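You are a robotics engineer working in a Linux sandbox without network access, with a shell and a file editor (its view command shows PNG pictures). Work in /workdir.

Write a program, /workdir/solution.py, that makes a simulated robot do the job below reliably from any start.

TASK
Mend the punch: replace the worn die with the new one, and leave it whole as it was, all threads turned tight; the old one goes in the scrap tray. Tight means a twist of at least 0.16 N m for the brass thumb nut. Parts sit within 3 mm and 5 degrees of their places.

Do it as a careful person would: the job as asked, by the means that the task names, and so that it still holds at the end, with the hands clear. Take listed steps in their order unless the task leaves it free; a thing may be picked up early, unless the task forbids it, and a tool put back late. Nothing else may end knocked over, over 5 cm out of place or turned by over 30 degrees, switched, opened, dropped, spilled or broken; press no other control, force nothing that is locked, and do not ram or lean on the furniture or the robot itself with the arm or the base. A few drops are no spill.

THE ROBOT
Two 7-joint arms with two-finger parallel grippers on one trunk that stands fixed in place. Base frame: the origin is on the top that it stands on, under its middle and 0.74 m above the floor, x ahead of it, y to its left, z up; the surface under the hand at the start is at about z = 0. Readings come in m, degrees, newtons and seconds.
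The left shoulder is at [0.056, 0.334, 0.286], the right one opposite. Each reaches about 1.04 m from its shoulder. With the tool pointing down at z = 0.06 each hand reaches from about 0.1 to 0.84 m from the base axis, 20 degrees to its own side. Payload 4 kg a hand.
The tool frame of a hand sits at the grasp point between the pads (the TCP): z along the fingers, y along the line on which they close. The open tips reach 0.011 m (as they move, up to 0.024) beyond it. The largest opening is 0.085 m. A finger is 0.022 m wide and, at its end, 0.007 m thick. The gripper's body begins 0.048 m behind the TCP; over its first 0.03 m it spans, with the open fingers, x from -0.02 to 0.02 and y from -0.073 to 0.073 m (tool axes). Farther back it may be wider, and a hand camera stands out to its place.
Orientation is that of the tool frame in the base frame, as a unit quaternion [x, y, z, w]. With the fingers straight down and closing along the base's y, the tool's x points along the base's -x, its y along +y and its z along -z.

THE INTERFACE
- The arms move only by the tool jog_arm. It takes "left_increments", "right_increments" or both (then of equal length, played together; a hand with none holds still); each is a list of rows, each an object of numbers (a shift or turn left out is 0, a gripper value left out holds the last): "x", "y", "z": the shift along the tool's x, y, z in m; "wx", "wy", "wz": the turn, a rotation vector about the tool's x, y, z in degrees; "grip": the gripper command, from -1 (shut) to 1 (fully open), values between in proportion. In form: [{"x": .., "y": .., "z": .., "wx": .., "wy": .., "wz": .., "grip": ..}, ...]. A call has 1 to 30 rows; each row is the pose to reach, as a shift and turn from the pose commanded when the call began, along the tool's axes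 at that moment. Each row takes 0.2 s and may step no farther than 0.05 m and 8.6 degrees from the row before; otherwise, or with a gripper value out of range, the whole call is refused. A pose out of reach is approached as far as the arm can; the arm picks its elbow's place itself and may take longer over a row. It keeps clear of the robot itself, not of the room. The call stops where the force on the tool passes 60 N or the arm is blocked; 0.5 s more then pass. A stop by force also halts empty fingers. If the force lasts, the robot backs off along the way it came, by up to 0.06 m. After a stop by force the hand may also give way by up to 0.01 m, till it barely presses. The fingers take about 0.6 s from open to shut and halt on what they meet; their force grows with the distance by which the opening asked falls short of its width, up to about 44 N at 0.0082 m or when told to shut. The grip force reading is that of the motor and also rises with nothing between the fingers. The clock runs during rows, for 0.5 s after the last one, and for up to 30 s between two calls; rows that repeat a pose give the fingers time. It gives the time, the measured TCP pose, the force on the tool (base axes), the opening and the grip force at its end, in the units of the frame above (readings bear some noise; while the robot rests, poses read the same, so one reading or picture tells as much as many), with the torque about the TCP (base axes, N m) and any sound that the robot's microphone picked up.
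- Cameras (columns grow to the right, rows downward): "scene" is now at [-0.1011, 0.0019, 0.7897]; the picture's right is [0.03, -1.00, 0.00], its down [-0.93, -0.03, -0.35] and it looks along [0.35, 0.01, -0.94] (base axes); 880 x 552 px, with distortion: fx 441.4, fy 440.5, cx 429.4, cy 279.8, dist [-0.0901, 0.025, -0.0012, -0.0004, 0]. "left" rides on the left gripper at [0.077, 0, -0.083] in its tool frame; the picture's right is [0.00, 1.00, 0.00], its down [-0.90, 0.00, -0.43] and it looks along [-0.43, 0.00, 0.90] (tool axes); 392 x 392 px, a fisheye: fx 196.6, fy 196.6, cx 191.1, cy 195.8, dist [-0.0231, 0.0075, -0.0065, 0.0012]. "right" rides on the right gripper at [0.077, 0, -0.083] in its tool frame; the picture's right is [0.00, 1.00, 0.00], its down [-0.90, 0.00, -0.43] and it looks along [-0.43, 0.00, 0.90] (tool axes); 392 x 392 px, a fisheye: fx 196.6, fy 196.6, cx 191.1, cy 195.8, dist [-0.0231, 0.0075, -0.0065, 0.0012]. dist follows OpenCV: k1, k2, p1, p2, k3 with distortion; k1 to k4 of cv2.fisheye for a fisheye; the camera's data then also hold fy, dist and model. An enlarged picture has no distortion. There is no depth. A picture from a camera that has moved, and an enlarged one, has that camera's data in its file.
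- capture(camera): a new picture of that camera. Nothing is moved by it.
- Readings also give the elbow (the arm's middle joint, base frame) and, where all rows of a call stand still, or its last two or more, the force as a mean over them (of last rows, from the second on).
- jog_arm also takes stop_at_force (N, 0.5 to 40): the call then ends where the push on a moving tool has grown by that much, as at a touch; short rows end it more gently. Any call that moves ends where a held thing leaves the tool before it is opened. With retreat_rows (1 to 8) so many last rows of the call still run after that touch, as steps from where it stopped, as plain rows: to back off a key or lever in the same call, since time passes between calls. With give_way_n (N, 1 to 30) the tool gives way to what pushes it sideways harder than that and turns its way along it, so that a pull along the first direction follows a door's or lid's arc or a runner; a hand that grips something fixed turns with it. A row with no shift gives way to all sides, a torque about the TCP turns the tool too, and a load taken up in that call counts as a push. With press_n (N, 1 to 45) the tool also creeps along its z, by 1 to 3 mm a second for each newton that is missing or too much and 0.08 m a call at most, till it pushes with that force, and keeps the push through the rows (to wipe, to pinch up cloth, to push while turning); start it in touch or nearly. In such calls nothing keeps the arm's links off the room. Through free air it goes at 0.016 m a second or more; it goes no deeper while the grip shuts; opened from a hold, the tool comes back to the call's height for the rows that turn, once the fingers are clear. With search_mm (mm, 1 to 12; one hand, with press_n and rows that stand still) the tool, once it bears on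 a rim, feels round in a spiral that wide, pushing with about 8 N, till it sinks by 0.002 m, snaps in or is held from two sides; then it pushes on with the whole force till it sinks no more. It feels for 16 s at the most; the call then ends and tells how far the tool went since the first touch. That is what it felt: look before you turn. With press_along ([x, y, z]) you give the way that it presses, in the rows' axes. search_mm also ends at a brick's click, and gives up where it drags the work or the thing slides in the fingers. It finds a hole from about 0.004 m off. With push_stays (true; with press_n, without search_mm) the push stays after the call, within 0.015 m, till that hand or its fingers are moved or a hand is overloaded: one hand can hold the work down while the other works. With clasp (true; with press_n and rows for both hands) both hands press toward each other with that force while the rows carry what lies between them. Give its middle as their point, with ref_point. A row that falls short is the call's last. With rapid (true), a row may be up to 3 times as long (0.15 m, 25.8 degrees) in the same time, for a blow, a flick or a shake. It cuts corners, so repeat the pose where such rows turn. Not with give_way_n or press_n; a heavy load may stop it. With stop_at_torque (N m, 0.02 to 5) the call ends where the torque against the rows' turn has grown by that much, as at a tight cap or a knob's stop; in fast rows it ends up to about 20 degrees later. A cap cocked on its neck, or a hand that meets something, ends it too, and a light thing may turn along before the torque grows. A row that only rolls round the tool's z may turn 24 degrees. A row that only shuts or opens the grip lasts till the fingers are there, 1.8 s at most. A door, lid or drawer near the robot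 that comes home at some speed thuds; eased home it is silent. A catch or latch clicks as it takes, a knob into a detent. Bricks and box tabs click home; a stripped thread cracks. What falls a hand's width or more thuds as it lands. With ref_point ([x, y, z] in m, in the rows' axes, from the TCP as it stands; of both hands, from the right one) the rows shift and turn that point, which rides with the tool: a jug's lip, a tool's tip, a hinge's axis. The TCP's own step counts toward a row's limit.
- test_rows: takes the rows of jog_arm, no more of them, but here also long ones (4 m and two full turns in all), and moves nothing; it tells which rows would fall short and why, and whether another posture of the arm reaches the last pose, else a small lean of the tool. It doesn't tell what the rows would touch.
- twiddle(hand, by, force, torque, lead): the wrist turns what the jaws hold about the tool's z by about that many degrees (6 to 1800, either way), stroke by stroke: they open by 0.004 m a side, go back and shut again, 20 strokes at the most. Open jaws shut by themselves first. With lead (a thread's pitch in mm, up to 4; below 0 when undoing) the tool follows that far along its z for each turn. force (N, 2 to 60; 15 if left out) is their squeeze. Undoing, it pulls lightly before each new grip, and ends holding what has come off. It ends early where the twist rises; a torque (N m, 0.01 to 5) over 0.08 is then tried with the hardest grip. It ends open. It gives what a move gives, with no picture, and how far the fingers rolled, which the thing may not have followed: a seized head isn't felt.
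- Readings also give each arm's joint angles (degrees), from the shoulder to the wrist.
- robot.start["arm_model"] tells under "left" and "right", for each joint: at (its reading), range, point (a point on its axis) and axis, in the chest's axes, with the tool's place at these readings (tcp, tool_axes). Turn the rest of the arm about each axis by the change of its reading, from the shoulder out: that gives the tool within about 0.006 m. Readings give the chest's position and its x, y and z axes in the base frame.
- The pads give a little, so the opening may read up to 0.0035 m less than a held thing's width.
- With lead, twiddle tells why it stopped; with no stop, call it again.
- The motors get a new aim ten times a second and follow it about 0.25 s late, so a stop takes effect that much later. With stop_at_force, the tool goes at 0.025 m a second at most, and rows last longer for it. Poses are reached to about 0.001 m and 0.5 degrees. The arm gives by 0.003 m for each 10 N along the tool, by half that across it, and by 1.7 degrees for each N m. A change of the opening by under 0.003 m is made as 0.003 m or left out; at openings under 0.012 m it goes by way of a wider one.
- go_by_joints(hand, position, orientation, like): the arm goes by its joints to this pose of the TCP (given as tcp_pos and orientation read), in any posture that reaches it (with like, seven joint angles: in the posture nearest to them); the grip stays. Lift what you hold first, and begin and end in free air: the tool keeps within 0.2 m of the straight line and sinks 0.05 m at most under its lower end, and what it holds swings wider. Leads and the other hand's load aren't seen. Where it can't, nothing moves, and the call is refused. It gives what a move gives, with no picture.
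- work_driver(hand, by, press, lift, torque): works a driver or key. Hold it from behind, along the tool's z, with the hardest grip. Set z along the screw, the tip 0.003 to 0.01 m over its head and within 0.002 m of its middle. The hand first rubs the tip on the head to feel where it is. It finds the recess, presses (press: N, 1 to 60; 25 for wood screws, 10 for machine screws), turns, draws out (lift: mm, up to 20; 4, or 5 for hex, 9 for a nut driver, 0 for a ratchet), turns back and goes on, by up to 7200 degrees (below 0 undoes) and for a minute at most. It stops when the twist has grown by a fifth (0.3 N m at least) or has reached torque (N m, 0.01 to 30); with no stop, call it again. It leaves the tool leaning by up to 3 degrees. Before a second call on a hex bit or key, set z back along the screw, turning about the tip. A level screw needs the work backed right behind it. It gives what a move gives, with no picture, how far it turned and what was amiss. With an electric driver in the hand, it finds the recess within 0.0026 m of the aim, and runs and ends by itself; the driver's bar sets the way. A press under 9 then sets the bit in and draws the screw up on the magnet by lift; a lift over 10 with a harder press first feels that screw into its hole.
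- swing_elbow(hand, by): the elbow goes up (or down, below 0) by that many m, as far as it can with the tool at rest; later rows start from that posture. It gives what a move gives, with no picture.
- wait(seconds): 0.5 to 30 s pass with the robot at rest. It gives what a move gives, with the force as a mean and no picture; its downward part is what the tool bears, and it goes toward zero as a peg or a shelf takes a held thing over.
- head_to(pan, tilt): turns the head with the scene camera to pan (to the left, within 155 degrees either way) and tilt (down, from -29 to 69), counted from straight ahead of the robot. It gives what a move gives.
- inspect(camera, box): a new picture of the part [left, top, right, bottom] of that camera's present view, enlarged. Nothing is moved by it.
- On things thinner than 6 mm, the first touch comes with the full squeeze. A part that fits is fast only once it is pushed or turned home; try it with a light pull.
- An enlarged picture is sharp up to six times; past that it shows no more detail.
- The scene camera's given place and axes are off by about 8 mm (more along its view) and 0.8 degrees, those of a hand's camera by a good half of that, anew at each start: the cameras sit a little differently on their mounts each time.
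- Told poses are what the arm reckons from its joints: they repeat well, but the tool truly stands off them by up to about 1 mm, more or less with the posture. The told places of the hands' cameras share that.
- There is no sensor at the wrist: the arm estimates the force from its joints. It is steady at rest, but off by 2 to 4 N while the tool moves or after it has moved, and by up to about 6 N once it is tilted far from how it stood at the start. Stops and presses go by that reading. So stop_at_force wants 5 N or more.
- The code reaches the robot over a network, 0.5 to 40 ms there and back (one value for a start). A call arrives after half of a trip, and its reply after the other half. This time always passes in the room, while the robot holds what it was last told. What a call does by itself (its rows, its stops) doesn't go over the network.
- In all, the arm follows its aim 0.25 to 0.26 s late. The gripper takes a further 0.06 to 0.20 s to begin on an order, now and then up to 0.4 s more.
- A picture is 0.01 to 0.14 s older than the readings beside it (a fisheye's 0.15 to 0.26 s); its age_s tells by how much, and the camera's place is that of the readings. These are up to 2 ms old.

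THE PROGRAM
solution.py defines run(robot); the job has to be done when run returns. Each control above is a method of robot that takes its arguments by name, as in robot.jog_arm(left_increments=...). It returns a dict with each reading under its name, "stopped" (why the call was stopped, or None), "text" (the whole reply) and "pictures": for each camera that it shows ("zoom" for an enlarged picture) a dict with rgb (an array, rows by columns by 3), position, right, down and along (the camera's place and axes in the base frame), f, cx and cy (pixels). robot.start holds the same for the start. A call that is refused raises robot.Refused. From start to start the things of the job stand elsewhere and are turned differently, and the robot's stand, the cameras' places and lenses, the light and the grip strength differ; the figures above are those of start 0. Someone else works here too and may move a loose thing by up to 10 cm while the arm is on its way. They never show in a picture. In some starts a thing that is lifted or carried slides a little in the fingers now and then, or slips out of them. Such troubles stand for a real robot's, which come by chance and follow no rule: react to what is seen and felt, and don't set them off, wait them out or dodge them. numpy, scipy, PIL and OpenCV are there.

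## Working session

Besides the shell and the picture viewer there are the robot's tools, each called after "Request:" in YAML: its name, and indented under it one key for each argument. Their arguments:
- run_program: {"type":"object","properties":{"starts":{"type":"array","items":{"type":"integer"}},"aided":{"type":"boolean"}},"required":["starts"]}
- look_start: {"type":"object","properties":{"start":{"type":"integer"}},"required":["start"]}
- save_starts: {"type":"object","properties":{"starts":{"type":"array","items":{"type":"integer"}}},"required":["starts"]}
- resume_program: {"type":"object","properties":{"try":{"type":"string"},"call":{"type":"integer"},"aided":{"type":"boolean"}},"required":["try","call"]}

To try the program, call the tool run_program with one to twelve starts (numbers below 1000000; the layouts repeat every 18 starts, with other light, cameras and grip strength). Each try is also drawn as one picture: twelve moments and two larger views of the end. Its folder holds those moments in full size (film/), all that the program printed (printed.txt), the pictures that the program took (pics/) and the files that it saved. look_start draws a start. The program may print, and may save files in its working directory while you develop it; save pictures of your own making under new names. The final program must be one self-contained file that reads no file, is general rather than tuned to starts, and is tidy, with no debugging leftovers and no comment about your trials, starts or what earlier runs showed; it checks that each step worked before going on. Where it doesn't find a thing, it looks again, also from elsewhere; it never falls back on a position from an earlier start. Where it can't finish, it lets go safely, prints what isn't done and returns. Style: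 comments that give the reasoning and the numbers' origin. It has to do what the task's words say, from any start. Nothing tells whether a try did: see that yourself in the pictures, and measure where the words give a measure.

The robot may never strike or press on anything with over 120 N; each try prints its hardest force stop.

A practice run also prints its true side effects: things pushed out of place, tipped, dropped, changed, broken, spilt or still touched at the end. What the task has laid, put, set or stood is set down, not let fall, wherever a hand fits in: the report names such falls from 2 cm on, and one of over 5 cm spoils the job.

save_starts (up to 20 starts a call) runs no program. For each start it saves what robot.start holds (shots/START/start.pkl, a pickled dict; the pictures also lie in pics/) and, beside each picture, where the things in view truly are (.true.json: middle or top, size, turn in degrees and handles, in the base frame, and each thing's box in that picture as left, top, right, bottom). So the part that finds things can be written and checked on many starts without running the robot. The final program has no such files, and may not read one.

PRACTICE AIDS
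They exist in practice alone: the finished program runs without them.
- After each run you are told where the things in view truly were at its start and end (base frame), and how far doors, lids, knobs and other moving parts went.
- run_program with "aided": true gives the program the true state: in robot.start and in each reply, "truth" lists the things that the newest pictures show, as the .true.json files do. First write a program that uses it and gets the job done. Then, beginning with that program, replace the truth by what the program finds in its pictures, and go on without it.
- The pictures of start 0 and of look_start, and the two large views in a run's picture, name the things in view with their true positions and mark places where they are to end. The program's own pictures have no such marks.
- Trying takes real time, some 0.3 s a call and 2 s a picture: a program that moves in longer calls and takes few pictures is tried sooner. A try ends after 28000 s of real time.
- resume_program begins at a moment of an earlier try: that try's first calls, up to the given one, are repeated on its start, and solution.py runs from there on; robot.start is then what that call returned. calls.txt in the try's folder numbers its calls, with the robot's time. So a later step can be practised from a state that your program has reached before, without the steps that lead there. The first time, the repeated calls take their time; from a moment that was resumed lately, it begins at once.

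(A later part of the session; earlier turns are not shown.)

View /workdir/runs/002_start0/pics/001_zoom.png

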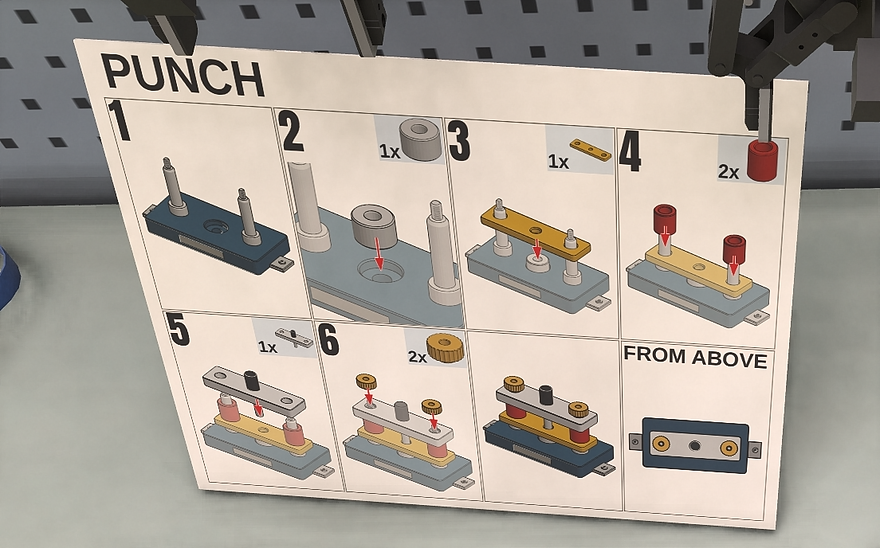

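View /workdir/runs/002_start0/pics/002_zoom.png

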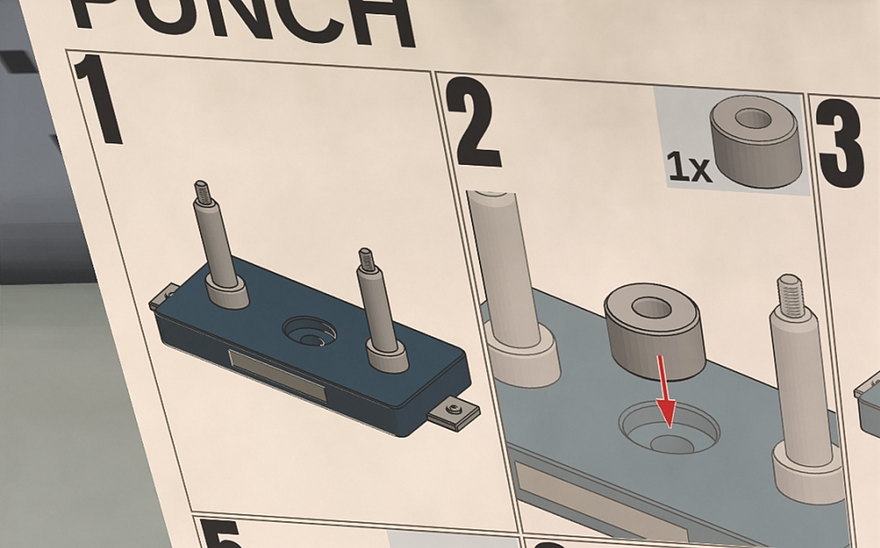

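View /workdir/runs/002_start0/pics/003_zoom.png

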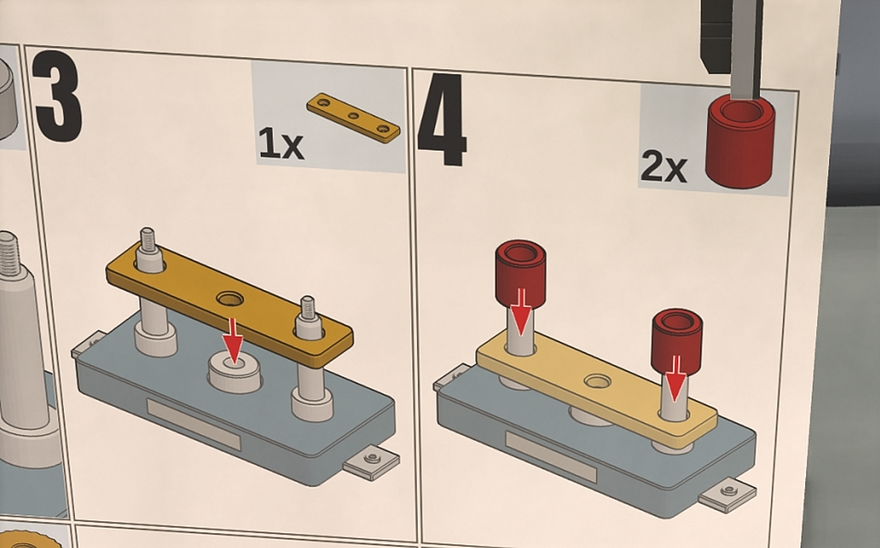

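View /workdir/runs/002_start0/pics/004_zoom.png

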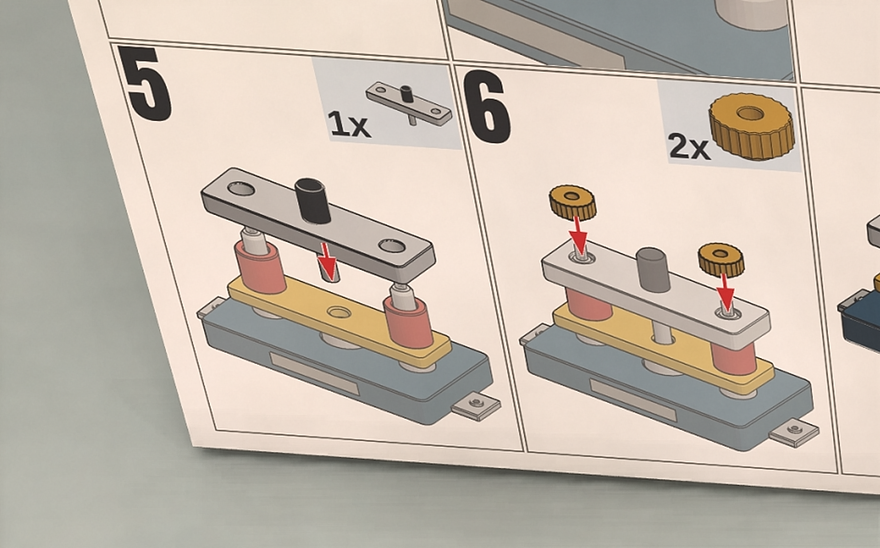

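View /workdir/runs/002_start0/pics/005_zoom.png

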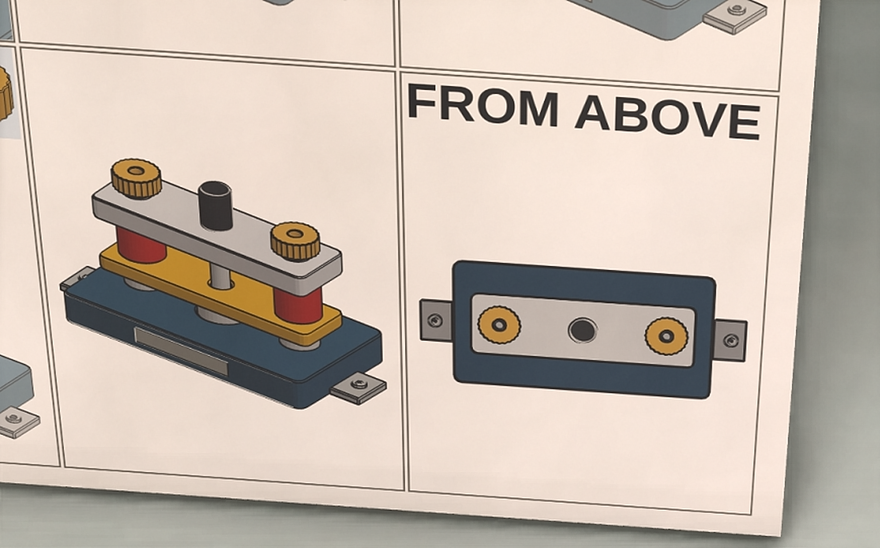

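View /workdir/runs/002_start0/pics/006_zoom.png

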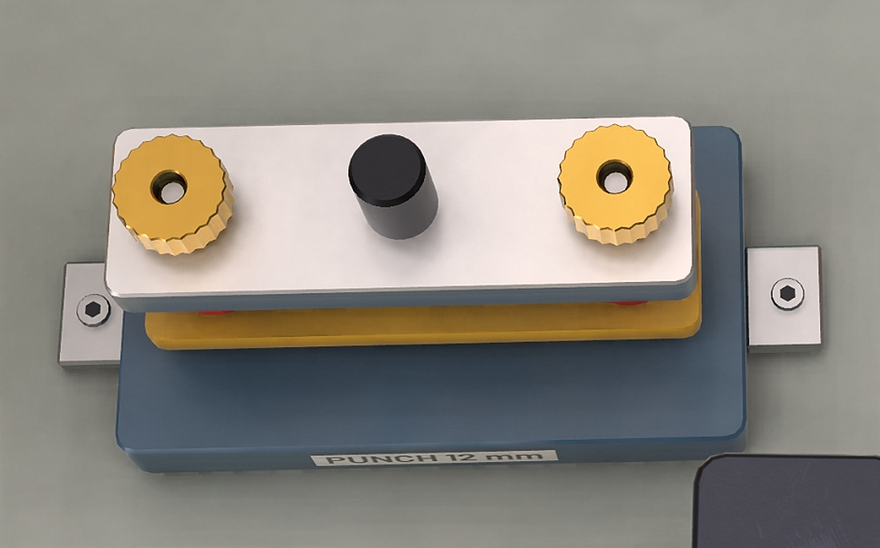

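View /workdir/runs/002_start0/pics/007_zoom.png

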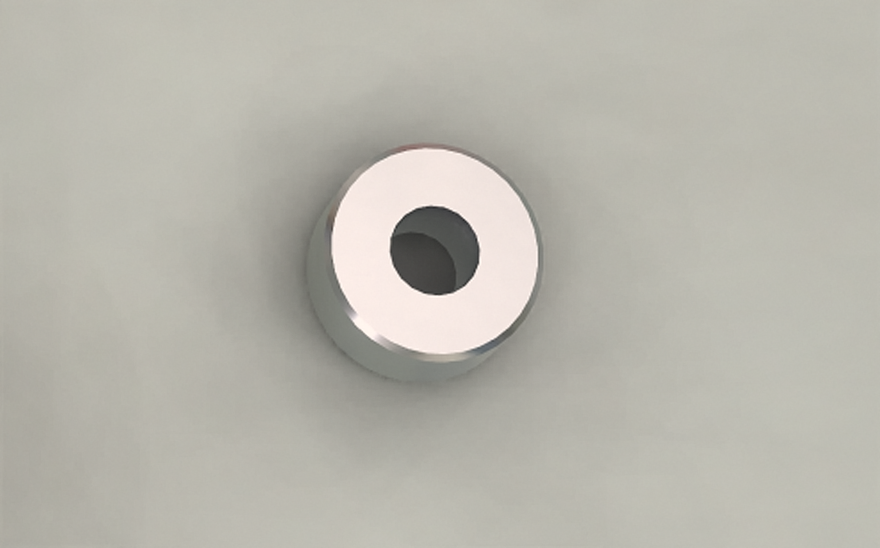

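View /workdir/runs/002_start0/pics/008_zoom.png

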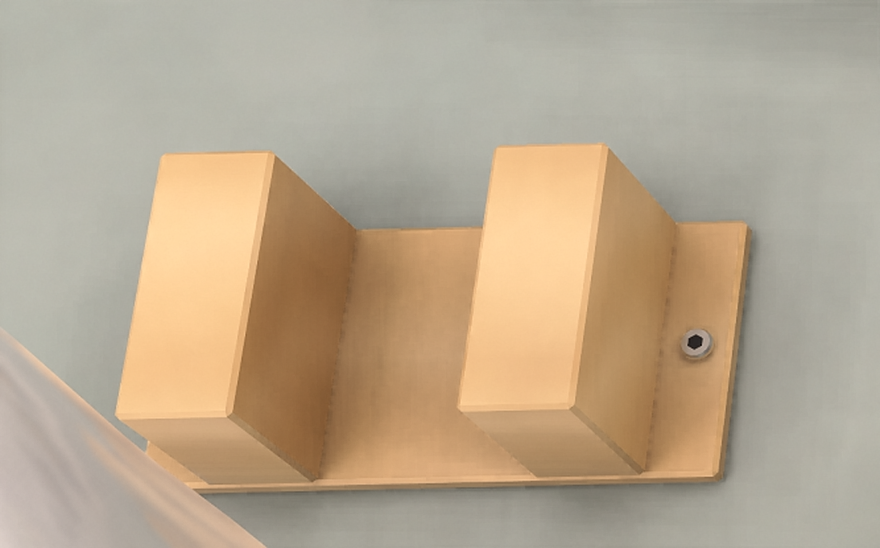

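View /workdir/runs/002_start0/film.png

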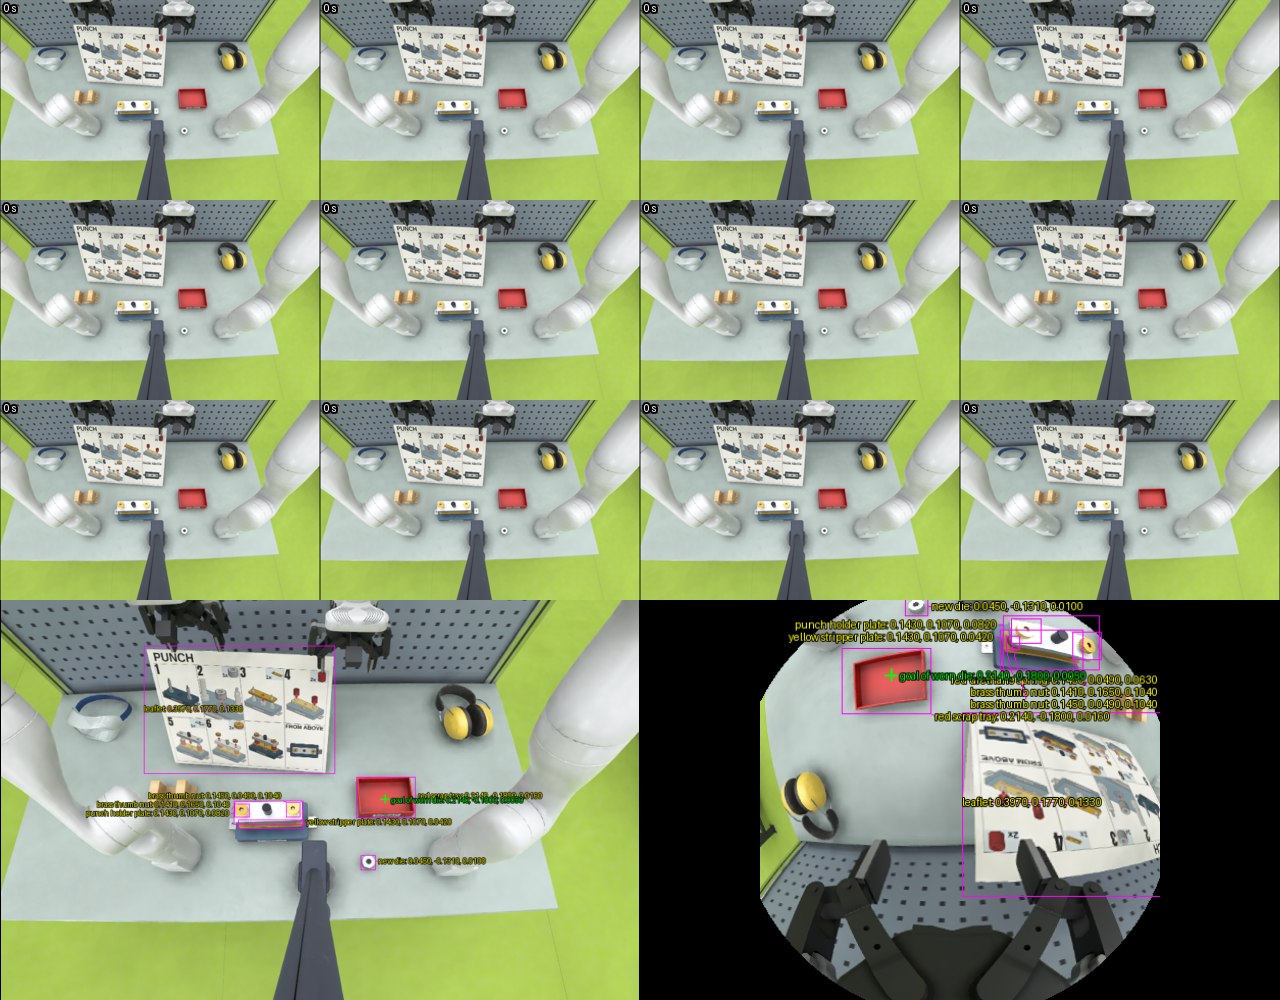

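```bash
cd /workdir; cat > /tmp/a.py <<'EOF'
import json,pickle,numpy as np
from PIL import Image
for s in range(18):
    t=json.load(open(f'shots/{s}/pics/000_scene.true.json'))['things']
    st=pickle.load(open(f'shots/{s}/start.pkl','rb'))
    print(s,'L',st['left_tcp_pos'],'R',st['right_tcp_pos'],st['head pan, tilt'],st['chest position'],st['pictures']['scene']['position'], st['pictures']['scene']['f'])
    for x in t:
        if x['name'] in('new die','punch holder plate','red scrap tray','leaflet','yellow stripper plate') or x['name'] not in ('red urethane spring','brass thumb nut','scrap tray'):
            print('    ',x['name'],x.get('centre'),x['size'],x['yaw'],x.get('foot_top_z'))
for k in range(3):
    im=Image.new('RGB',(1760,552*3))
    for i in range(6):
        im.paste(Image.open(f'shots/{k*6+i}/pics/000_scene.png'),((i%2)*880,(i//2)*552))
    im.save(f'/tmp/m{k}.png')
EOF
python3 /tmp/a.py
```

```text
0 L [0.3967, 0.2339, 0.3374] R [0.3716, -0.0576, 0.3089] [1.8, 69.2] [0.0, -0.0004, 0.2858] [-0.1011  0.0019  0.7897] 441.4
     new die [0.045, -0.131, 0.01] [0.032, 0.032, 0.02] -87.0 [0.0, 0.02]
     yellow stripper plate [0.143, 0.107, 0.042] [0.156, 0.044, 0.01] -88.0 [0.037, 0.047]
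     punch holder plate [0.143, 0.107, 0.082] [0.156, 0.048, 0.082] -88.0 [0.041, 0.123]
     leaflet [0.397, 0.177, 0.133] [0.42, 0.193, 0.265] -94.0 [0.0, 0.265]
     red scrap tray [0.214, -0.18, 0.016] [0.14, 0.1, 0.032] -88.0 [0.0, 0.032]
1 L [0.5361, -0.0907, 0.2788] R [0.3791, -0.4933, 0.3917] [-32.3, 61.3] [0.0, -0.0, 0.2862] [-0.1007 -0.0375  0.7987] 379.5
     new die [0.025, -0.155, 0.01] [0.032, 0.032, 0.02] -45.0 [0.0, 0.02]
     yellow stripper plate [0.156, -0.022, 0.042] [0.156, 0.044, 0.01] -91.0 [0.037, 0.047]
     punch holder plate [0.156, -0.022, 0.082] [0.156, 0.048, 0.082] -91.0 [0.041, 0.123]
     worn die [0.156, -0.022, 0.026] [0.032, 0.032, 0.02] -91.0 [0.016, 0.036]
     leaflet [0.459, 0.034, 0.133] [0.42, 0.193, 0.265] -98.0 [0.0, 0.265]
     ear defenders [0.465, -0.569, 0.041] [0.126, 0.191, 0.082] -81.0 [0.0, 0.082]
2 L [0.3792, 0.2604, 0.3223] R [0.4531, -0.0815, 0.3697] [-31.4, 68.8] [0.0001, -0.0001, 0.2855] [-0.109  -0.0311  0.7902] 392.2
     new die [0.107, -0.059, 0.01] [0.032, 0.032, 0.02] -128.0 [0.0, 0.02]
     yellow stripper plate [0.161, 0.082, 0.042] [0.156, 0.044, 0.01] -95.0 [0.037, 0.047]
     punch holder plate [0.161, 0.082, 0.082] [0.156, 0.048, 0.082] -95.0 [0.041, 0.123]
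     leaflet [0.403, 0.001, 0.133] [0.42, 0.193, 0.265] -93.0 [0.0, 0.265]
3 L [0.4533, -0.0768, 0.3416] R [0.3918, -0.542, 0.3331] [-45.1, 61.8] [-0.0, 0.0001, 0.286] [-0.1109 -0.0491  0.7981] 434.1
     new die [0.004, -0.149, 0.01] [0.032, 0.032, 0.02] -6.0 [0.0, 0.02]
     yellow stripper plate [0.172, -0.016, 0.042] [0.156, 0.044, 0.01] -100.0 [0.037, 0.047]
     punch holder plate [0.172, -0.016, 0.082] [0.156, 0.048, 0.082] -100.0 [0.041, 0.123]
     leaflet [0.42, -0.169, 0.133] [0.42, 0.193, 0.265] -110.0 [0.0, 0.265]
     ear defenders [0.391, -0.604, 0.041] [0.126, 0.191, 0.082] -90.0 [0.0, 0.082]
     red scrap tray [0.18, -0.312, 0.016] [0.14, 0.1, 0.032] -100.0 [0.0, 0.032]
4 L [0.4532, 0.4877, 0.3805] R [0.3759, -0.0183, 0.3098] [-1.3, 60.5] [0.0, -0.0001, 0.2859] [-0.0888 -0.0016  0.7997] 437.8
     new die [0.229, 0.124, 0.01] [0.032, 0.032, 0.02] -142.0 [0.0, 0.02]
     yellow stripper plate [0.119, 0.108, 0.042] [0.156, 0.044, 0.01] -83.0 [0.037, 0.047]
     punch holder plate [0.119, 0.108, 0.082] [0.156, 0.048, 0.082] -83.0 [0.041, 0.123]
     leaflet [0.378, 0.264, 0.133] [0.42, 0.193, 0.265] -74.0 [0.0, 0.265]
     red scrap tray [0.216, -0.172, 0.016] [0.14, 0.1, 0.032] -83.0 [0.0, 0.032]
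     safety goggles [0.39, 0.667, 0.037] [0.164, 0.159, 0.076] -98.0 [-0.001, 0.076]
5 L [0.454, -0.0747, 0.3934] R [0.4589, -0.5471, 0.3022] [-50.2, 62.3] [-0.0, 0.0001, 0.2858] [-0.116  -0.0529  0.7974] 491.7
     new die [0.298, -0.218, 0.01] [0.032, 0.032, 0.02] -49.0 [0.0, 0.02]
     yellow stripper plate [0.199, -0.247, 0.042] [0.156, 0.044, 0.01] -59.0 [0.037, 0.047]
     punch holder plate [0.199, -0.247, 0.082] [0.156, 0.048, 0.082] -59.0 [0.041, 0.123]
     red scrap tray [0.4, -0.465, 0.016] [0.14, 0.1, 0.032] -59.0 [0.0, 0.032]
     leaflet [0.473, -0.108, 0.133] [0.42, 0.193, 0.265] -53.0 [0.0, 0.265]
     ear defenders [0.751, -0.545, 0.041] [0.126, 0.191, 0.082] -49.0 [0.0, 0.082]
6 L [0.4642, 0.4397, 0.3408] R [0.3761, 0.0036, 0.337] [23.4, 68.8] [-0.0, 0.0001, 0.2859] [-0.1052  0.0237  0.7902] 398.1
     new die [0.257, 0.158, 0.01] [0.032, 0.032, 0.02] 60.0 [0.0, 0.02]
     yellow stripper plate [0.158, 0.121, 0.042] [0.156, 0.044, 0.01] -103.0 [0.037, 0.047]
     punch holder plate [0.158, 0.121, 0.082] [0.156, 0.048, 0.082] -103.0 [0.041, 0.123]
     leaflet [0.416, 0.014, 0.133] [0.42, 0.193, 0.265] -89.0 [0.0, 0.265]
     safety goggles [0.607, 0.55, 0.037] [0.164, 0.159, 0.076] -118.0 [-0.001, 0.076]
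     red scrap tray [0.15, -0.175, 0.016] [0.14, 0.1, 0.032] -103.0 [0.0, 0.032]
7 L [0.4243, 0.4408, 0.3617] R [0.375, -0.033, 0.3458] [-17.6, 65.1] [-0.0, 0.0001, 0.2859] [-0.0981 -0.0196  0.7941] 500.6
     new die [0.213, 0.085, 0.01] [0.032, 0.032, 0.02] 53.0 [0.0, 0.02]
     yellow stripper plate [0.123, 0.089, 0.042] [0.156, 0.044, 0.01] -80.0 [0.037, 0.047]
     punch holder plate [0.123, 0.089, 0.082] [0.156, 0.048, 0.082] -80.0 [0.041, 0.123]
     leaflet [0.424, 0.084, 0.133] [0.42, 0.193, 0.265] -92.0 [0.0, 0.265]
     red scrap tray [0.231, -0.187, 0.016] [0.14, 0.1, 0.032] -80.0 [0.0, 0.032]
     safety goggles [0.371, 0.659, 0.037] [0.164, 0.159, 0.076] -95.0 [-0.001, 0.076]
8 L [0.4315, 0.3297, 0.3868] R [0.3734, -0.0501, 0.3147] [-0.2, 66.6] [-0.0001, 0.0001, 0.2859] [-9.720e-02 -2.000e-04  7.925e-01] 478.6
     new die [0.259, 0.018, 0.01] [0.032, 0.032, 0.02] -8.0 [0.0, 0.02]
     yellow stripper plate [0.17, 0.096, 0.042] [0.156, 0.044, 0.01] -87.0 [0.037, 0.047]
     punch holder plate [0.17, 0.096, 0.082] [0.156, 0.048, 0.082] -87.0 [0.041, 0.123]
     leaflet [0.46, 0.107, 0.133] [0.42, 0.193, 0.265] -76.0 [0.0, 0.265]
     red scrap tray [0.245, -0.191, 0.016] [0.14, 0.1, 0.032] -87.0 [0.0, 0.032]
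9 L [0.3923, 0.2405, 0.3578] R [0.4435, -0.1213, 0.3006] [-7.1, 61.9] [-0.0, 0.0, 0.2858] [-0.0911 -0.0086  0.798 ] 417.2
     new die [0.267, -0.028, 0.01] [0.032, 0.032, 0.02] 15.0 [0.0, 0.02]
     yellow stripper plate [0.174, 0.097, 0.042] [0.156, 0.044, 0.01] -84.0 [0.037, 0.047]
     punch holder plate [0.174, 0.097, 0.082] [0.156, 0.048, 0.082] -84.0 [0.041, 0.123]
     leaflet [0.466, 0.148, 0.133] [0.42, 0.193, 0.265] -82.0 [0.0, 0.265]
     red scrap tray [0.266, -0.184, 0.016] [0.14, 0.1, 0.032] -84.0 [0.0, 0.032]
     ear defenders [0.552, -0.404, 0.041] [0.126, 0.191, 0.082] -74.0 [0.0, 0.082]
10 L [0.4595, 0.4259, 0.3837] R [0.3765, 0.0064, 0.2784] [-7.8, 65.8] [0.0002, -0.0001, 0.2856] [-0.0966 -0.0086  0.7934] 398.1
     new die [0.126, -0.069, 0.01] [0.032, 0.032, 0.02] 58.0 [0.0, 0.02]
     yellow stripper plate [0.139, 0.119, 0.042] [0.156, 0.044, 0.01] -77.0 [0.037, 0.047]
     punch holder plate [0.139, 0.119, 0.082] [0.156, 0.048, 0.082] -77.0 [0.041, 0.123]
     leaflet [0.395, 0.109, 0.133] [0.42, 0.193, 0.265] -77.0 [0.0, 0.265]
     red scrap tray [0.265, -0.149, 0.016] [0.14, 0.1, 0.032] -77.0 [0.0, 0.032]
11 L [0.5005, 0.4485, 0.3075] R [0.3767, 0.0026, 0.3147] [23.0, 68.8] [-0.0001, -0.0001, 0.2857] [-0.105   0.0233  0.7902] 447.7
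     new die [0.054, 0.091, 0.01] [0.032, 0.032, 0.02] 138.0 [0.0, 0.02]
     yellow stripper plate [0.199, 0.124, 0.042] [0.156, 0.044, 0.01] -95.0 [0.037, 0.047]
     punch holder plate [0.199, 0.124, 0.082] [0.156, 0.048, 0.082] -95.0 [0.041, 0.123]
     leaflet [0.442, 0.011, 0.133] [0.42, 0.193, 0.265] -97.0 [0.0, 0.265]
     safety goggles [0.579, 0.616, 0.037] [0.164, 0.159, 0.076] -110.0 [-0.001, 0.076]
     red scrap tray [0.236, -0.17, 0.016] [0.14, 0.1, 0.032] -95.0 [0.0, 0.032]
12 L [0.4357, 0.3261, 0.322] R [0.3755, -0.0096, 0.3251] [10.9, 68.8] [0.0, 0.0001, 0.2857] [-0.1014  0.0113  0.7903] 406.8
     new die [0.274, 0.162, 0.01] [0.032, 0.032, 0.02] 100.0 [0.0, 0.02]
     yellow stripper plate [0.176, 0.085, 0.042] [0.156, 0.044, 0.01] -103.0 [0.037, 0.047]
     punch holder plate [0.176, 0.085, 0.082] [0.156, 0.048, 0.082] -103.0 [0.041, 0.123]
     leaflet [0.497, 0.091, 0.133] [0.42, 0.193, 0.265] -99.0 [0.0, 0.265]
     safety goggles [0.628, 0.512, 0.037] [0.164, 0.159, 0.076] -118.0 [-0.001, 0.076]
     red scrap tray [0.167, -0.211, 0.016] [0.14, 0.1, 0.032] -103.0 [0.0, 0.032]
13 L [0.4514, 0.4351, 0.3137] R [0.4562, -0.053, 0.3714] [-20.1, 68.8] [-0.0, 0.0, 0.2858] [-0.1039 -0.0205  0.7902] 432.5
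     new die [0.081, -0.195, 0.01] [0.032, 0.032, 0.02] 0.0 [0.0, 0.02]
     yellow stripper plate [0.148, 0.118, 0.042] [0.156, 0.044, 0.01] -90.0 [0.037, 0.047]
     punch holder plate [0.148, 0.118, 0.082] [0.156, 0.048, 0.082] -90.0 [0.041, 0.123]
     safety goggles [0.487, 0.638, 0.037] [0.164, 0.159, 0.076] -105.0 [-0.001, 0.076]
     leaflet [0.434, 0.159, 0.133] [0.42, 0.193, 0.265] -92.0 [0.0, 0.265]
14 L [0.4651, 0.5321, 0.3402] R [0.3696, 0.0691, 0.3574] [10.0, 68.4] [0.0001, -0.0001, 0.2859] [-0.1007  0.0104  0.7906] 423.3
     new die [0.166, -0.002, 0.01] [0.032, 0.032, 0.02] -94.0 [0.0, 0.02]
     yellow stripper plate [0.134, 0.142, 0.042] [0.156, 0.044, 0.01] -82.0 [0.037, 0.047]
     punch holder plate [0.134, 0.142, 0.082] [0.156, 0.048, 0.082] -82.0 [0.041, 0.123]
     worn die [0.134, 0.142, 0.026] [0.032, 0.032, 0.02] -82.0 [0.016, 0.036]
     leaflet [0.407, 0.124, 0.133] [0.42, 0.193, 0.265] -95.0 [0.0, 0.265]
     safety goggles [0.401, 0.703, 0.037] [0.164, 0.159, 0.076] -97.0 [-0.001, 0.076]
     red scrap tray [0.233, -0.137, 0.016] [0.14, 0.1, 0.032] -82.0 [0.0, 0.032]
15 L [0.4554, -0.0589, 0.3945] R [0.3715, -0.5494, 0.4082] [-51.4, 63.0] [-0.0001, -0.0, 0.2857] [-0.1178 -0.053   0.7966] 466.7
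     new die [0.254, -0.423, 0.01] [0.032, 0.032, 0.02] -47.0 [0.0, 0.02]
     yellow stripper plate [0.199, -0.26, 0.042] [0.156, 0.044, 0.01] -78.0 [0.037, 0.047]
     punch holder plate [0.199, -0.26, 0.082] [0.156, 0.048, 0.082] -78.0 [0.041, 0.123]
     leaflet [0.421, -0.234, 0.133] [0.42, 0.193, 0.265] -88.0 [0.0, 0.265]
     red scrap tray [0.166, -0.559, 0.016] [0.14, 0.1, 0.032] 17.0 [0.0, 0.032]
16 L [0.4151, 0.4888, 0.3215] R [0.3764, -0.0, 0.2782] [3.6, 67.0] [-0.0, -0.0001, 0.2856] [-0.0979  0.0039  0.792 ] 451.7
     new die [0.234, 0.022, 0.01] [0.032, 0.032, 0.02] -123.0 [0.0, 0.02]
     yellow stripper plate [0.18, 0.158, 0.042] [0.156, 0.044, 0.01] -89.0 [0.037, 0.047]
     punch holder plate [0.18, 0.158, 0.082] [0.156, 0.048, 0.082] -89.0 [0.041, 0.123]
     red scrap tray [0.248, -0.13, 0.016] [0.14, 0.1, 0.032] -89.0 [0.0, 0.032]
     leaflet [0.443, 0.266, 0.133] [0.42, 0.193, 0.265] -77.0 [0.0, 0.265]
     safety goggles [0.507, 0.687, 0.037] [0.164, 0.159, 0.076] -104.0 [-0.001, 0.076]
17 L [0.5434, -0.0166, 0.3047] R [0.3512, -0.4911, 0.3519] [-47.1, 67.5] [0.0, -0.0001, 0.2857] [-0.1181 -0.0451  0.7916] 465.3
     new die [0.124, -0.031, 0.01] [0.032, 0.032, 0.02] -89.0 [0.0, 0.02]
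     yellow stripper plate [0.21, -0.157, 0.042] [0.156, 0.044, 0.01] -75.0 [0.037, 0.047]
     punch holder plate [0.21, -0.157, 0.082] [0.156, 0.048, 0.082] -75.0 [0.041, 0.123]
     worn die [0.21, -0.157, 0.026] [0.032, 0.032, 0.02] -75.0 [0.016, 0.036]
     leaflet [0.412, 0.008, 0.133] [0.42, 0.193, 0.265] -70.0 [0.0, 0.265]
     red scrap tray [0.271, -0.379, 0.016] [0.14, 0.1, 0.032] 102.0 [0.0, 0.032]
     ear defenders [0.655, -0.599, 0.041] [0.126, 0.191, 0.082] -65.0 [0.0, 0.082]
```

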